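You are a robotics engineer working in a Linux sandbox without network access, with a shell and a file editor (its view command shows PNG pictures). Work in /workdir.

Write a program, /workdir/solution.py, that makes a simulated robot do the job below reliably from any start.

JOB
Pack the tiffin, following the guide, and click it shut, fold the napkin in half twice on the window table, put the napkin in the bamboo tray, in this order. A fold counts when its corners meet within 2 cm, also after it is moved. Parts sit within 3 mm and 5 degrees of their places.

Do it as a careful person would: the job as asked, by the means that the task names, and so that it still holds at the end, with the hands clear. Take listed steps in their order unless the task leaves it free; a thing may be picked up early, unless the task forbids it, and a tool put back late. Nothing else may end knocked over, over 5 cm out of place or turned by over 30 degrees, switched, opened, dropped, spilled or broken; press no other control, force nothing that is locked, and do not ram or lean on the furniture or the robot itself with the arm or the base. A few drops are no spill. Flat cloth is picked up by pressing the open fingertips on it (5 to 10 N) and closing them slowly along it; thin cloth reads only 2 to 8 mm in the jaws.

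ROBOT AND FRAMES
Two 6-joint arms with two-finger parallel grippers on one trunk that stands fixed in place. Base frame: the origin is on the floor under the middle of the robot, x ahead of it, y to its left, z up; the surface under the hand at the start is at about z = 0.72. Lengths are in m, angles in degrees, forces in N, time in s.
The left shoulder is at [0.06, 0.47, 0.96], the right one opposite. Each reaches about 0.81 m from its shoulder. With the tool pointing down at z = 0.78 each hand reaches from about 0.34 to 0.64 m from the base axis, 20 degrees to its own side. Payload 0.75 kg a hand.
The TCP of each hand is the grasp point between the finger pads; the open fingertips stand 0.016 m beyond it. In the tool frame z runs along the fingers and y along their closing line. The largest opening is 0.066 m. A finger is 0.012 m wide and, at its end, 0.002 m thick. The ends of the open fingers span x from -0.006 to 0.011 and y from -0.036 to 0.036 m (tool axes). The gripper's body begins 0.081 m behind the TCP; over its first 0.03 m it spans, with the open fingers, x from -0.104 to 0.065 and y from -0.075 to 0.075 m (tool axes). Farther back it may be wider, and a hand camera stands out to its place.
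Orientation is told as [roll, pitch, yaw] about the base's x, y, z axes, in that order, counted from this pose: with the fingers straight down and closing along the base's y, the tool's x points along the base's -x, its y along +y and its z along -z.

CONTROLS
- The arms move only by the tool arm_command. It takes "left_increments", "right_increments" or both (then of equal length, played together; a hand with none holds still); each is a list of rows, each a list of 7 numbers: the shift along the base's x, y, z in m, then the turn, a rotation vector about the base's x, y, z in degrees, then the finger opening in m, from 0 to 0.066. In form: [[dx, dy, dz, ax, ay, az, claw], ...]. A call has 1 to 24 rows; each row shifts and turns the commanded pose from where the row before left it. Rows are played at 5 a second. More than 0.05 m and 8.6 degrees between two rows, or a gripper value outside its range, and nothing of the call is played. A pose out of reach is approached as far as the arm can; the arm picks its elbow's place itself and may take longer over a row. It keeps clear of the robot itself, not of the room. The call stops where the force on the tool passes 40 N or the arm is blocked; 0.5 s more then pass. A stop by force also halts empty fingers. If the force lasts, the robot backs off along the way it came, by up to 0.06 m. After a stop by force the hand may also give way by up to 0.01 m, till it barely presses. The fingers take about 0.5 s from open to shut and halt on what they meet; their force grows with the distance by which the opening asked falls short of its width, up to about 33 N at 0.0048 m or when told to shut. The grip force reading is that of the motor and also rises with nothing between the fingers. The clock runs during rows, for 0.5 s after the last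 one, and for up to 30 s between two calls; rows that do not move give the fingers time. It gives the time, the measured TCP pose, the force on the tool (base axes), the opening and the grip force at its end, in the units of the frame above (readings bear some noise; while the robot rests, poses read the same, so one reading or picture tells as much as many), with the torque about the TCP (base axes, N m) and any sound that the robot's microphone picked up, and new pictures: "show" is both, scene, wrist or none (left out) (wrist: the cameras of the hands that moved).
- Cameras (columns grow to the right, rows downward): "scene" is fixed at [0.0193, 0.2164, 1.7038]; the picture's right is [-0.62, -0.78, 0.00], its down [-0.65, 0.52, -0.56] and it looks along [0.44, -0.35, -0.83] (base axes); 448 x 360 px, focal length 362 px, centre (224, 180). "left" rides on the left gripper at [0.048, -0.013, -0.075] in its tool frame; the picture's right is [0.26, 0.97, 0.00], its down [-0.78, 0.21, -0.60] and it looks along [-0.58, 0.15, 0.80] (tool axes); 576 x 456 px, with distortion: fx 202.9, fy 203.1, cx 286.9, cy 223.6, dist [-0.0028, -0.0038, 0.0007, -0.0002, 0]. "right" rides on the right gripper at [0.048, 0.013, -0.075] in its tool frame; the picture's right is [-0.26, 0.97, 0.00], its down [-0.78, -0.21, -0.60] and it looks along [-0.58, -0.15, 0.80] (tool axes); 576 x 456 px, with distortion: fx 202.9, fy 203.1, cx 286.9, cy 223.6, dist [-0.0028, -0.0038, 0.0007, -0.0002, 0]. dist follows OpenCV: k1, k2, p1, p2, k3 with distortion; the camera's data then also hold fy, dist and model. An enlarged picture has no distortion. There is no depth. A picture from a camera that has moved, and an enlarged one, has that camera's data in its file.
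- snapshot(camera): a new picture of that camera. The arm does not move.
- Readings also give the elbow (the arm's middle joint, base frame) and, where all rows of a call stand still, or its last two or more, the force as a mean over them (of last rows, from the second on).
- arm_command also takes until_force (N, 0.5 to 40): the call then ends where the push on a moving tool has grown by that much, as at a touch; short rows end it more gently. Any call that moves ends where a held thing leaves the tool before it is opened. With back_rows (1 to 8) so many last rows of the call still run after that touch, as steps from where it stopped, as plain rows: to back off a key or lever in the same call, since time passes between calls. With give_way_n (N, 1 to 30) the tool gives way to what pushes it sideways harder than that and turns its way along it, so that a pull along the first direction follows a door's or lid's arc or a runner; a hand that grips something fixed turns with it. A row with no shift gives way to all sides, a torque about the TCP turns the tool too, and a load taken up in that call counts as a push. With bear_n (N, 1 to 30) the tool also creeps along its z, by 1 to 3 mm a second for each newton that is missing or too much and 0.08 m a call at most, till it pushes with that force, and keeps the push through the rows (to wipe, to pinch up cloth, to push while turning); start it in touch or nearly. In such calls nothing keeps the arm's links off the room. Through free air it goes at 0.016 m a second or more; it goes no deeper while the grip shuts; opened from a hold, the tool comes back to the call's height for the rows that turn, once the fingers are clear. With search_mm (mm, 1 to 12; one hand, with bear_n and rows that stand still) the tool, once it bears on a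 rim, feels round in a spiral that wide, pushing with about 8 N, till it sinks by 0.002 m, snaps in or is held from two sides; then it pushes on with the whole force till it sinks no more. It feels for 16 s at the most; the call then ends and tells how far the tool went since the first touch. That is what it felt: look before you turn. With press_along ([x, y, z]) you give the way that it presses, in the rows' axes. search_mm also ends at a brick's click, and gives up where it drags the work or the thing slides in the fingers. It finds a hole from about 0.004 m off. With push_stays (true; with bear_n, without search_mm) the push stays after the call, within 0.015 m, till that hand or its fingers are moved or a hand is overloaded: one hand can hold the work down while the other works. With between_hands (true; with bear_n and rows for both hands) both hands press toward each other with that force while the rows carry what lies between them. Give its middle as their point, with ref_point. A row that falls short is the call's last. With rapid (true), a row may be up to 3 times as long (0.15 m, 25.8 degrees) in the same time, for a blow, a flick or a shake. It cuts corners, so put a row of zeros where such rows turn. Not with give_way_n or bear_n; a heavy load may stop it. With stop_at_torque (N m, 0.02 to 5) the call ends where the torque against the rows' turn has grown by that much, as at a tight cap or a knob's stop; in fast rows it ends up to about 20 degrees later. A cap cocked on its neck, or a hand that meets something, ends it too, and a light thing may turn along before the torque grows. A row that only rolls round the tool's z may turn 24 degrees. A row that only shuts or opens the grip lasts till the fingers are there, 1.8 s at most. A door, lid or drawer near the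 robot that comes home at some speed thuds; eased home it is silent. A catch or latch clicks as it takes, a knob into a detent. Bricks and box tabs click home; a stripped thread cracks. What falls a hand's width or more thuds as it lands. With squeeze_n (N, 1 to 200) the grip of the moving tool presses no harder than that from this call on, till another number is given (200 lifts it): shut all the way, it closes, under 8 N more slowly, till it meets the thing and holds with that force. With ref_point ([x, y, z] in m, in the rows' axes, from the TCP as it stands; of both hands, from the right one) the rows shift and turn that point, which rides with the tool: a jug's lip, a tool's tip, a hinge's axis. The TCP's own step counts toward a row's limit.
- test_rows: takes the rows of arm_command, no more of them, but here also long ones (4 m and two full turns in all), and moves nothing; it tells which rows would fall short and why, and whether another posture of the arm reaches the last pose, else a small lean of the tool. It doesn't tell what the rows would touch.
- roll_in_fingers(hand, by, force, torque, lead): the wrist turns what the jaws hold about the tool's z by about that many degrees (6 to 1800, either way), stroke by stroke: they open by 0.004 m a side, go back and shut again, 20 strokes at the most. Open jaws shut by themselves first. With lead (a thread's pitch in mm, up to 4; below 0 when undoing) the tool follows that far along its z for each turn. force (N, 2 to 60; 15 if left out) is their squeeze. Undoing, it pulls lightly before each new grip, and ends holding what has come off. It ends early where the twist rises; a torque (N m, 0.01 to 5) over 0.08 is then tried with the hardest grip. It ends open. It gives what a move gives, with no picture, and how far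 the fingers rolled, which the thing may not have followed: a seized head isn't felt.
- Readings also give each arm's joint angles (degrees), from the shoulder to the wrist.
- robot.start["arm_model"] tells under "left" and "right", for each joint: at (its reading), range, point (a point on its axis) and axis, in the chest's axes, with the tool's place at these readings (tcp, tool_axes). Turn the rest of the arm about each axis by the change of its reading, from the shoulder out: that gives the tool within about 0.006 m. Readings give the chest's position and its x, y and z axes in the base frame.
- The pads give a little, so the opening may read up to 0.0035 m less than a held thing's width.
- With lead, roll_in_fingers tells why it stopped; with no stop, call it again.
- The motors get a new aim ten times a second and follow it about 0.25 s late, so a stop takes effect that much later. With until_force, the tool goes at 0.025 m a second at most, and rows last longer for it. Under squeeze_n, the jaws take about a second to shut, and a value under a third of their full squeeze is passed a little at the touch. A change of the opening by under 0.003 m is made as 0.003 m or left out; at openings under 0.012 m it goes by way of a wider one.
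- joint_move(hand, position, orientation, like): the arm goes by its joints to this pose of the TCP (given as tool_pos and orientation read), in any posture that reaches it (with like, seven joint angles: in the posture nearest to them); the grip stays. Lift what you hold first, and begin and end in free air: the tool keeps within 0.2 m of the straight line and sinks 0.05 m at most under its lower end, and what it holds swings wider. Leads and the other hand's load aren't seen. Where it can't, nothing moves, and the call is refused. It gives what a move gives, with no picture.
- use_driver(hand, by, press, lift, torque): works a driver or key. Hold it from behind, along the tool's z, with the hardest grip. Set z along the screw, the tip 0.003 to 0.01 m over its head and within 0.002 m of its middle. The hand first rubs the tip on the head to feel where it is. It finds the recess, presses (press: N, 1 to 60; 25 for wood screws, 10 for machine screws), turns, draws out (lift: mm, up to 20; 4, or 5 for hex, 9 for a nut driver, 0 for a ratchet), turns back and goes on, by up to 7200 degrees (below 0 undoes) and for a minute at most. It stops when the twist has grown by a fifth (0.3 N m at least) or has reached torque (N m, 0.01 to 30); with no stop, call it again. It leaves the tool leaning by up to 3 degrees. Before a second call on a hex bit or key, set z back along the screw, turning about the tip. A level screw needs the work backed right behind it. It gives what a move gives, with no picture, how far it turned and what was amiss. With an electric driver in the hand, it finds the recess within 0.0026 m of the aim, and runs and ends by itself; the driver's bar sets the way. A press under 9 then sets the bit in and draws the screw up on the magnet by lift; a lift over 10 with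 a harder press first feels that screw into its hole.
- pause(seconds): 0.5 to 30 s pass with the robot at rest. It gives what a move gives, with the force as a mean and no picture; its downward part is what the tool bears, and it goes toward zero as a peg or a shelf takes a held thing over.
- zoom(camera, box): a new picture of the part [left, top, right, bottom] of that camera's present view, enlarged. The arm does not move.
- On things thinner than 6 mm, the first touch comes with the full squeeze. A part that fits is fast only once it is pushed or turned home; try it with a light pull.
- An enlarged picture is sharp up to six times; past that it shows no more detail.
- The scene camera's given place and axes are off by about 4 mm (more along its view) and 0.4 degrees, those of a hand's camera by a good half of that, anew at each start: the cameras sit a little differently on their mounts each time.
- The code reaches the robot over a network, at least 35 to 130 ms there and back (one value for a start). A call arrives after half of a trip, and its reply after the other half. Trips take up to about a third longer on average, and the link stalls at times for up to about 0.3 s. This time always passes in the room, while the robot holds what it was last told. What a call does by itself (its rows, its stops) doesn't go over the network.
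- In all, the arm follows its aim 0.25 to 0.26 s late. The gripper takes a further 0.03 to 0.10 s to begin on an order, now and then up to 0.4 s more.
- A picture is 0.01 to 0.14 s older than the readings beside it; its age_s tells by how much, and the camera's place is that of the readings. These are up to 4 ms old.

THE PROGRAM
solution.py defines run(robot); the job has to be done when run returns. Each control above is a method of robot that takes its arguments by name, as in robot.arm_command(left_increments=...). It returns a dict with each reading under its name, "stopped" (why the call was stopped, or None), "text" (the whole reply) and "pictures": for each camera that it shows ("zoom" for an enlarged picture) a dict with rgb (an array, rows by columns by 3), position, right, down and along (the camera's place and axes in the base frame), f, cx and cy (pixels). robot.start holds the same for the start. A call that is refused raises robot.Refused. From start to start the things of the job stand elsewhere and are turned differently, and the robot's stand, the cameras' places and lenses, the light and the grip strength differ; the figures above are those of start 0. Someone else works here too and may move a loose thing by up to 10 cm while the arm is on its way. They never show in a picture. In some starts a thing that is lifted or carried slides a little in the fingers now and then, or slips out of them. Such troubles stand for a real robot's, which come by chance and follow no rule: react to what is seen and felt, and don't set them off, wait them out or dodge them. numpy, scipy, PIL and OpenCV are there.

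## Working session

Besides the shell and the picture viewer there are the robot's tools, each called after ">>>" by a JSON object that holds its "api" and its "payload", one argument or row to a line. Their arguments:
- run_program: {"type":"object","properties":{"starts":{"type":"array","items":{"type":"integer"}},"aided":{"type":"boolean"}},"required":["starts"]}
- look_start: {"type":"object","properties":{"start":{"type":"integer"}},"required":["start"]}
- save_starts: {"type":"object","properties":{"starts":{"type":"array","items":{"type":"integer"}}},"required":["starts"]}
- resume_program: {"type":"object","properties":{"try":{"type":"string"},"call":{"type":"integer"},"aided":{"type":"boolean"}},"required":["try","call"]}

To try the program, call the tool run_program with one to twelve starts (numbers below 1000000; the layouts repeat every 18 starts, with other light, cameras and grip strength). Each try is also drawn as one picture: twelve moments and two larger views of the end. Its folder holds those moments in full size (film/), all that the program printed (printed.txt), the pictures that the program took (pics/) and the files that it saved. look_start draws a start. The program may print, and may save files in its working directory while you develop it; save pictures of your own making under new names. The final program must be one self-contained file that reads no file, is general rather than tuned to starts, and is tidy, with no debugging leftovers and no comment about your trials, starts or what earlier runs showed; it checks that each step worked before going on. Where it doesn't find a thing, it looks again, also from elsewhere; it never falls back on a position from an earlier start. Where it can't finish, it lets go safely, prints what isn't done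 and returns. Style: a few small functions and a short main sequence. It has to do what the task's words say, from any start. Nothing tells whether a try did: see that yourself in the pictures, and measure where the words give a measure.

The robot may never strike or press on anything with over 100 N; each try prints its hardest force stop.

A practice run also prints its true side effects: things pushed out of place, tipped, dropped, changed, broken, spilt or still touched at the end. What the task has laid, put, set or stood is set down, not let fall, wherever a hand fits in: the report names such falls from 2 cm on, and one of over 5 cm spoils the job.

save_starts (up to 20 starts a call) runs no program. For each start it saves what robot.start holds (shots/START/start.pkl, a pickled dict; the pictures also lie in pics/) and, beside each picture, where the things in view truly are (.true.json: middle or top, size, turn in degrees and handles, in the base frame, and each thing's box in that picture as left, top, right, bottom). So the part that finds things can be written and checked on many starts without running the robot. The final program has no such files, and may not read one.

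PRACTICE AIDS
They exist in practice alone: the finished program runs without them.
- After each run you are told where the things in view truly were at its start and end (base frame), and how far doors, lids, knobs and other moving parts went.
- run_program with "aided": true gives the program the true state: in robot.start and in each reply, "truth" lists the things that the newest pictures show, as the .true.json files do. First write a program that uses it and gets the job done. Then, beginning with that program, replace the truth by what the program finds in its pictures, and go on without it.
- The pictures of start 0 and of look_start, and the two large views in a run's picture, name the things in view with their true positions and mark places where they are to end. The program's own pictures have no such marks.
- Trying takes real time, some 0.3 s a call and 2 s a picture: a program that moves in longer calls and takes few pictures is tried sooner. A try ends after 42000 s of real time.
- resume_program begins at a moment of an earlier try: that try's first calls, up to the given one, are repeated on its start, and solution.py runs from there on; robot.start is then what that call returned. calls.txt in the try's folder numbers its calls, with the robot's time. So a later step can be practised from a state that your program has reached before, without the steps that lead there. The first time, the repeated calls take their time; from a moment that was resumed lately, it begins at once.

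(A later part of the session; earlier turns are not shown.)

View /workdir/v/a.png

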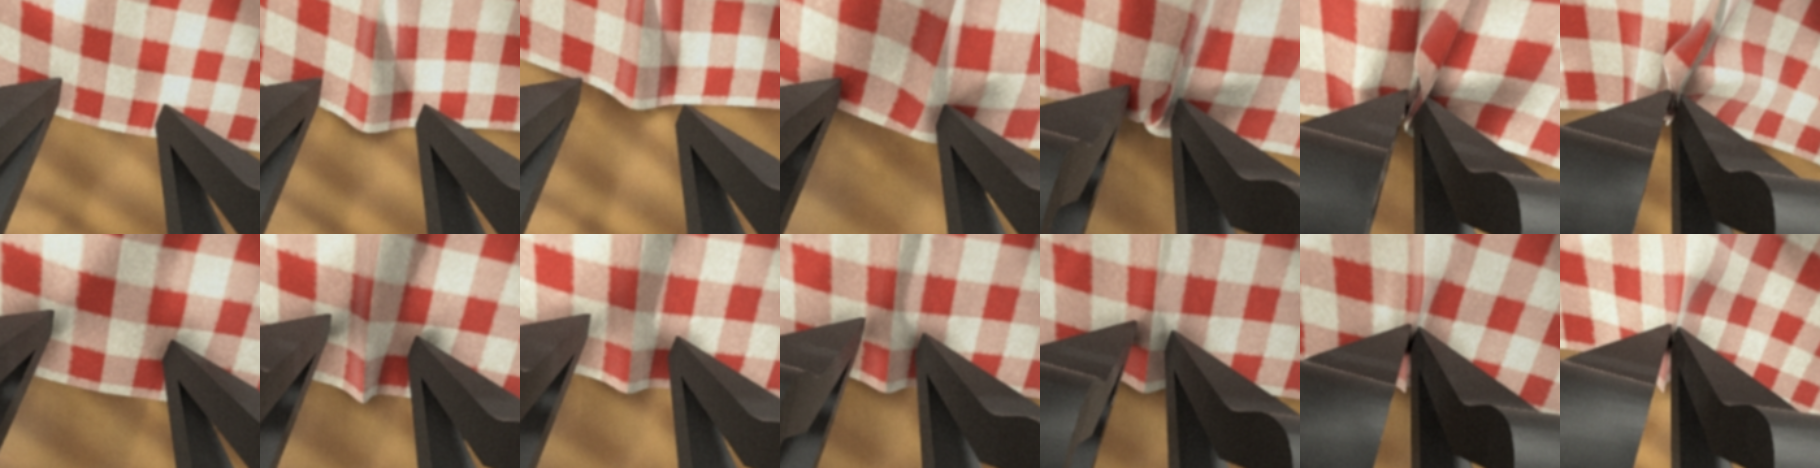

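```bash
cd /workdir && wc -l src/*.py t_*.py t34.py
```

```text
   81 src/10_head.py
  193 src/20_arm.py
  141 src/30_view.py
  116 src/40_calib.py
  206 src/50_things.py
   30 src/55_survey.py
  365 src/60_tiffin.py
  300 src/70_napkin.py
   34 t_collect.py
   72 t_common.py
   62 t_nap.py
   47 t_naph.py
   35 t_tif.py
   50 t34.py
 1732 total
```

```bash
cd /workdir && cat src/70_napkin.py
```

```text
# ---------------------------------------------------------------- the napkin

NAPKIN, CHECKS = 0.26, 0.028                   # its side, and the period of its pattern
PRESS = dict(bear_n=9, press_along=[0, 0, -1])
FIRST_END, FIRST_WAY = np.array([0.345, 0.01, TABLE_Z]), np.radians(-150)      # where each crease is laid, and from which way
SECOND_END, SECOND_WAY = np.array([0.415, 0.01, TABLE_Z]), np.radians(-62)
DEPTH, HUMP, BIAS, SLANT = 0.005, 0.038, 0.009, 0.55
Box = namedtuple("Box", "middle sides angle axes")


class Cloth:
    """Where some views show the napkin, on a plan round a point."""

    def __init__(self, views, centre, half=0.16, z=TABLE_Z + 0.002):
        self.plan = Plan(centre[:2], half, 0.001)
        votes = sum(self.vote(view, z) for view in views)
        mask = cv2.morphologyEx(np.uint8(votes > 0), cv2.MORPH_OPEN, disc(2))
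        _, patches, sizes, _ = cv2.connectedComponentsWithStats(cv2.morphologyEx(mask, cv2.MORPH_CLOSE, disc(4)))
        self.mask = (patches > 0) & (sizes[patches, cv2.CC_STAT_AREA] > 1000)
        self.points = self.plan.xy[self.mask]
        rim = self.mask & (cv2.dilate(np.uint8((votes < 0) & ~self.mask), disc(1)) > 0)
        slope = np.stack(np.gradient(cv2.GaussianBlur(np.float32(self.mask), (0, 0), 3)), -1)
        self.rim, self.outward = self.plan.xy[rim], -unit(slope[rim] + 1e-9)

    def vote(self, view, z):
        """Above 0 for cloth (red checks, and what is not as yellow as wood beside them), below 0 for none."""
        rgb, seen = self.plan.lay(view, view.rgb, z)
        red, green, blue = np.moveaxis(rgb, 2, 0)
        total = rgb.sum(2) + 20
        seen = (seen > 0.5) & (total > 0.3 * np.percentile(total, 95))
        yellow = (green - blue) / total
        checks = cv2.erode(np.uint8(seen & ((red - 2 * green + blue) / total > 0.1)), disc(2))
        if checks.sum() < 50:
            return -1.0 * seen
        near = cv2.dilate(checks, disc(26)) > 0
        pale = np.median(yellow[seen & (cv2.morphologyEx(checks, cv2.MORPH_CLOSE, disc(14)) > 0)])
        wood = np.float32(seen & (yellow > pale + 0.025))
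        around = cv2.blur(yellow * wood, (61, 61)) / (cv2.blur(wood, (61, 61)) + 1e-6)
        cloth = near & (yellow < pale + np.maximum(0.025, 0.5 * (around - pale)))
        return seen * np.where(cloth | (checks > 0), 1.0, -0.9)

    def recentre(self, box):
        """A box's middle, moved so that its sides lie on the edges in sight."""
        middle = box.middle
        for axis, half in zip(box.axes, box.sides / 2):
            facing, along = self.outward @ axis[:2], (self.rim - middle[:2]) @ axis[:2]
            shifts = [np.median(along[sign * facing > 0.9]) - sign * half for sign in (1, -1) if (sign * facing > 0.9).sum() > 25]
            middle = middle + axis * np.mean(shifts or [0])
        return middle

    def box(self, near):
        """The rectangle that fits it, with its first axis near a bearing."""
        angle = near + wrap(np.angle(((self.outward @ [1, 1j]) ** 4).sum()) / 4 - near, np.pi / 2)
        axes = turn(angle * UP).T[:2]
        along = self.points @ axes[:, :2].T
        low, high = np.percentile(along, [5, 95], axis=0)
        return Box(at((low + high) / 2 @ axes, TABLE_Z), (high - low) / 0.9, angle, axes)


def stripes(view, point, across, span):
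    """How far a point lies past the beginning of a red stripe, judged from the checks within a span of it."""
    a, b = np.meshgrid(np.arange(-span, span, 0.001), np.arange(-0.03, 0.03, 0.001))
    pixels = view.project(at(point, TABLE_Z + 0.001) + a[..., None] * across + b[..., None] * np.cross(UP, across))
    seen = sample(view.free, pixels) > 0.5
    rgb, phases = sample(view.rgb, pixels)[seen], 2 * np.pi / CHECKS * np.c_[a[seen], b[seen]]
    waves = np.linalg.lstsq(np.c_[np.sin(phases), np.cos(phases), np.ones(len(rgb))], rgb @ [1, -2, 1] / (rgb.sum(1) + 20), rcond=None)[0]
    return np.arctan2(waves[2], waves[0]) * CHECKS / (2 * np.pi)


def survey(arm, guess, near=0.0):
    """The napkin's box from two views of one hand; and the first view."""
    arm.opening = OPEN
    for _ in range(3):
        views, side = [], np.sign(arm.shoulder[1])
        for yaw in (0.0, -side * np.pi / 2):
            spot = arm.shoulder + limited(at(guess - 0.03 * heading(yaw) - arm.shoulder, 0), 0.56)
            arm.move(*arm.reaching(at(spot, TABLE_Z + 0.22), hand_pose(yaw)))
            views.append(look(arm))
        box = Cloth(views, guess, 0.33).box(near)
        DEBUG("survey", box)
        if gap(box.middle, guess) < 0.08:
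            break
        guess = box.middle
    return box, views[0]


def hover(poses, box, red=None):
    """Bring the hands over their poses, and correct these by the edges and the stripes seen from there."""
    for arm, (pos, rot) in poses.items():
        arm.move(*arm.reaching(pos + rot @ TIP + 0.18 * UP, rot))
    settle({arm: arm.reaching(pos + rot @ TIP + 0.09 * UP, rot) for arm, (pos, rot) in poses.items()}, 0.01)
    better = {}
    for arm, (pos, rot) in poses.items():
        view = look(arm)
        shift = Cloth([view], arm.tip, 0.19).recentre(box) - box.middle
        DEBUG("hover", {arm: shift})
        if np.linalg.norm(shift) > 0.025:
            raise Mishap("the napkin has moved")
        if red is not None:
            shift = shift - red * stripes(view, pos + shift + rot @ TIP, red, 0.042)
        better[arm] = pos + shift, rot
    return better


def lift_off(arms, height):
    """Take the push off pressing hands and raise them straight up."""
    goals = {arm: arm.pos + height * UP for arm in arms}
    play({arm: [[*0.004 * unit(at(arm.pos - arm.shoulder, 0)) + 0.012 * UP, 0, 0, 0, arm.opening]] for arm in arms})
    for _ in range(16):
        if low := [arm for arm in arms if arm.pos[2] < goals[arm][2] - 0.0015]:
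            play({arm: [[*at(0.5 * (goals[arm] - arm.pos), max(0.003, height / 2)), 0, 0, 0, arm.opening]] for arm in low})


def levelling(arm):
    """The row that turns a hand about its fingertips till both stand equally high."""
    line = arm.rot[:, 1]
    spin = np.cross(line, at(line, 0))
    return [*np.cross(arm.rot @ TIP, spin), *np.degrees(spin), arm.opening]


def press_on(poses):
    """Set the open fingertips on the cloth at these poses, both pressing alike."""
    creep = {arm: 0.004 * unit(at(pos - arm.shoulder, 0)) for arm, (pos, _) in poses.items()}
    for height in (0.03, 0.014):
        settle({arm: (pos - creep[arm] + height * UP, rot) for arm, (pos, rot) in poses.items()}, height / 8)
    DEBUG("above", poses)
    play({arm: [[*-creep[arm] / 9, 0, 0, 0, arm.opening]] * 9 for arm in poses}, **PRESS)
    play({arm: [levelling(arm)] + [[0] * 6 + [arm.opening]] * 2 for arm in poses}, **PRESS)


def press_astride(poses, red):
    """Press the fingertips on, evenly on both sides of a middle line where a red stripe begins."""
    for tolerance in (0.0025, 0.003, 0.004, CHECKS):
        press_on(poses)
        misses = {arm: stripes(look(arm), arm.tip, red, 0.042) for arm in poses}
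        DEBUG("pressed", misses)
        poses = {arm: (pos - 0.7 * misses[arm] * red, rot) for arm, (pos, rot) in poses.items() if abs(misses[arm]) > tolerance}
        if not poses:
            return
        lift_off(poses, 0.016)


def stroke(arms, widths):
    """Move the pressed fingertips through these openings."""
    play({arm: [[0] * 6 + [width] for width in widths] for arm in arms}, **PRESS)
    for arm in arms:
        arm.opening = widths[-1]


def pinch_layer(arms):
    """With the fingertips pressed on, pinch up a single layer."""
    stroke(arms, [*np.linspace(0.036, 0.012, 7), 0, 0, 0])
    for _ in range(3):
        if halted := [arm for arm in arms if arm.width > 0.004]:
            DEBUG("shut", arms, [])
            stroke(halted, (0.026, 0.026, 0, 0, 0))
    DEBUG("shut", arms, [])
    if min(arm.width for arm in arms) < 0.0005:
        raise Mishap("the napkin is not in the fingers")


def pinch_layers(arm, ridge, rise):
    """With the fingertips pressed on, push all layers up into a ridge, ease off the table and take it by its faces."""
    stroke([arm], [*np.linspace(arm.opening, ridge, 11)[1:], ridge])
    lift_off([arm], rise)
    arm.grip(0.0, 2)


def carry(holds, ahead, places, step=0.02):
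    """Take what the hands hold through places, each a point for its middle and a turn; give the last poses.

    holds gives each hand's fingertips and orientation for the middle at the origin and no turn. A hand
    that has to lean for its reach does so about the held crease, which lies across the bearing `ahead`.
    """
    ways = {arm: [] for arm in holds}
    for point, spin in places:
        for arm, (tip, rot) in holds.items():
            tip, toward = point + turn(spin * UP) @ tip, ahead + spin
            toward += np.pi * (heading(toward) @ (tip - arm.shoulder) < 0)
            ways[arm].append(arm.reaching(tip, turn(spin * UP) @ rot, toward))
    sweep(ways, step)
    return {arm: way[-1] for arm, way in ways.items()}


def drape(holds, ahead, end, toward, run, drop):
    """Lift pinched cloth till it hangs, brush it along toward a bearing and lay it flat up to `end`; give the turn made."""
    start, spin = at(np.mean([arm.tip - tip for arm, (tip, _) in holds.items()], 0), TABLE_Z), wrap(toward - ahead)
    begin = end - run * heading(toward)
    settle(carry(holds, ahead, [(start + 0.03 * UP, 0)]), 0.003)
    DEBUG("lifted", holds)
    carry(holds, ahead, [(start + (begin - start) * k + drop * UP, spin * k) for k in (0, 0.25, 0.5, 0.75, 1, 1, 1)])
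    DEBUG("hang", toward)
    slope = [(end + way * heading(toward) + height * UP, spin) for way, height in ((0.02 - run, 0.105), (-0.1, 0.082), (-0.04, 0.028), (0, 0.014))]
    settle(carry(holds, ahead, slope, 0.012), 0.004)
    DEBUG("down", toward)
    return spin


def let_go(arms, toward):
    """Open the fingers a little, and tip the ridge over forward on the way up."""
    for arm in arms:
        arm.opening = 0.02
    play({arm: [[0] * 6 + [w] for w in (0.012, 0.02)] for arm in arms})
    sweep({arm: [(arm.pos + way * heading(toward) + rise * away(arm.rot), arm.rot) for way, rise in ((0.02, 0.02), (0.025, 0.08))] for arm in arms}, 0.01)


def slide_napkin(arm, middle, shift):
    """Press the open fingertips on the napkin and draw it along the table."""
    arm.opening = OPEN
    pos, rot = arm.reaching(middle + 0.07 * unit(shift), hand_pose(wrap(bearing(shift), np.pi)))
    arm.move(pos + 0.07 * UP, rot)
    press_on({arm: (pos, rot)})
    for _ in range(4):
        rest = at(pos + shift - arm.pos, 0)
        count = int(np.linalg.norm(rest) / 0.008)
        if count > 1:
            play({arm: [[*rest / count, 0, 0, 0, OPEN]] * count}, bear_n=4, press_along=[0, 0, -1])
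        DEBUG("slid", rest)
    settle({arm: (arm.pos + 0.08 * UP, arm.rot)}, 0.01)


def line_ends(left, right, box):
    """The hands' poses at both ends of the middle line that runs across the table; None if these are out of easy reach."""
    poses = {}
    for arm, yaw in ((left, box.angle - np.pi / 2), (right, box.angle + np.pi / 2)):
        poses[arm] = pos, rot = arm.reaching(box.middle - heading(yaw) * (box.sides[1] / 2 - 0.03), hand_pose(yaw, 0.21, yaw), yaw)
        if pos[0] < 0.29 or rot[2, 2] > -0.85 or any(arm.posture(pos + rise * UP, rot, 0.08) is None for rise in (0, 0.1)):
            return None
    return poses


def first_fold(left, right, box, red):
    """Pinch both ends of the middle line, let the halves hang together, and draw them toward the robot."""
    poses, left.opening, right.opening = line_ends(left, right, box), 0.04, 0.04
    press_astride(hover(poses, box, red * box.axes[0]), red * box.axes[0])
    pinch_layer(poses)
    half = at(left.tip - right.tip, 0) * 0.502
    drape({left: (half, poses[left][1]), right: (-half, poses[right][1])}, bearing(half) + np.pi / 2, FIRST_END, FIRST_WAY, 0.15, 0.145)
    let_go(poses, FIRST_WAY)
    DEBUG("left", FIRST_WAY)


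def jaw_pose(lower, rot, opening):
    """The pose that puts the lower fingertip of a leaning hand at a point."""
    return tip_pose(lower + opening / 2 * rot[:, 1] * np.sign(rot[2, 1]), rot)


def second_fold(left, right, box, red):
    """Hump the doubled napkin, take both layers of its open edge by their faces, let the ends hang, and draw them out."""
    (inward, across), back = box.axes, box.angle + np.pi
    right.opening, left.opening, red = 0.062, 0.044, red * across
    pose = right.reaching(box.middle + DEPTH * inward, hand_pose(box.angle, 0.4, back), back)
    press_astride(hover({right: pose}, box, red), red)
    edge, ahead = right.tip - inward * ((right.tip - box.middle) @ inward + box.sides[0] / 2), heading(box.angle + SLANT)
    edge, rot = at(edge, TABLE_Z), hand_pose(bearing(ahead) + np.pi / 2, 0.72, bearing(ahead))
    for out, rise in ((0.08, 0.1), (0.035, 0.03)):
        left.move(*jaw_pose(edge - out * ahead + rise * UP, rot, left.opening), within=0.004)
    view = look(left)
    shift = Cloth([view], edge, 0.06).recentre(box) - box.middle
    edge = edge + inward * (shift @ inward)
    edge = edge - red * stripes(view, edge + 0.032 * inward, red, 0.042) - BIAS * across
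    DEBUG("edge", shift, edge - box.middle, box)
    stroke([right], np.linspace(0.062, HUMP, 8)[1:])
    DEBUG("see", "hump")
    for way, rise in ((-0.014, 0.005), (0.011, 0.004)):
        left.move(*jaw_pose(edge + way * inward + rise * UP, rot, left.opening), step=0.008, within=0.002)
    DEBUG("see", "in")
    for left.opening, way, rise in ((0.03, 0.012, 0.006), (0.016, 0.014, 0.01), (0.0, 0.016, 0.016)):
        left.move(*jaw_pose(edge + way * inward + rise * UP, rot, left.opening), step=0.006)
    DEBUG("see", "clamp")
    pinch_layers(right, 0.018, 0.006)
    DEBUG("shut", [left, right], [])
    half = at(left.tip - right.tip, 0) * 0.49
    drape({left: (half + 0.002 * UP, rot), right: (-half, pose[1])}, box.angle + np.pi / 2, SECOND_END, SECOND_WAY, 0.14, 0.153)
    DEBUG("see", "down")
    let_go([right], SECOND_WAY)
    left.grip(0.018, 3)
    left.move(left.pos + 0.035 * heading(SECOND_WAY + np.pi / 2), step=0.008)
    left.move(left.pos + 0.08 * away(left.rot))
    DEBUG("left", SECOND_WAY)


def put_napkin(arm, box, tray):
    """Pinch the folded napkin at its crease and draw it over the rim into the tray."""
    arm.opening, inward = 0.062, turn(wrap(tray.yaw, np.pi / 2) * UP)[:, 1]
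    pose = arm.reaching(box.middle - (box.sides[1] / 2 - 0.024) * box.axes[1], hand_pose(box.angle), box.angle)
    press_on(hover({arm: pose}, box))
    pinch_layers(arm, 0.02, 0.004)
    DEBUG("shut", [arm], [])
    way = [(at(arm.tip, TABLE_Z + 0.025), 0)]
    way += [(at(tray.pos + along * inward, z), wrap(tray.yaw - box.angle, np.pi / 2))
            for along, z in ((0.115, 0.775), (0.075, 0.77), (-0.031, 0.763), (-0.031, 0.745))]
    settle(carry({arm: (np.zeros(3), pose[1])}, box.angle - np.pi / 2, way, 0.01), 0.003)
    DEBUG("down", -np.pi / 2)
    play({arm: [[0] * 6 + [width] for width in (*[0] * 6, *np.linspace(0.01, 0.062, 6))]}, **dict(PRESS, bear_n=5))
    arm.opening = 0.062
    settle({arm: (arm.pos + 0.1 * UP, arm.rot)}, 0.01)
    DEBUG("left", -np.pi / 2)
```

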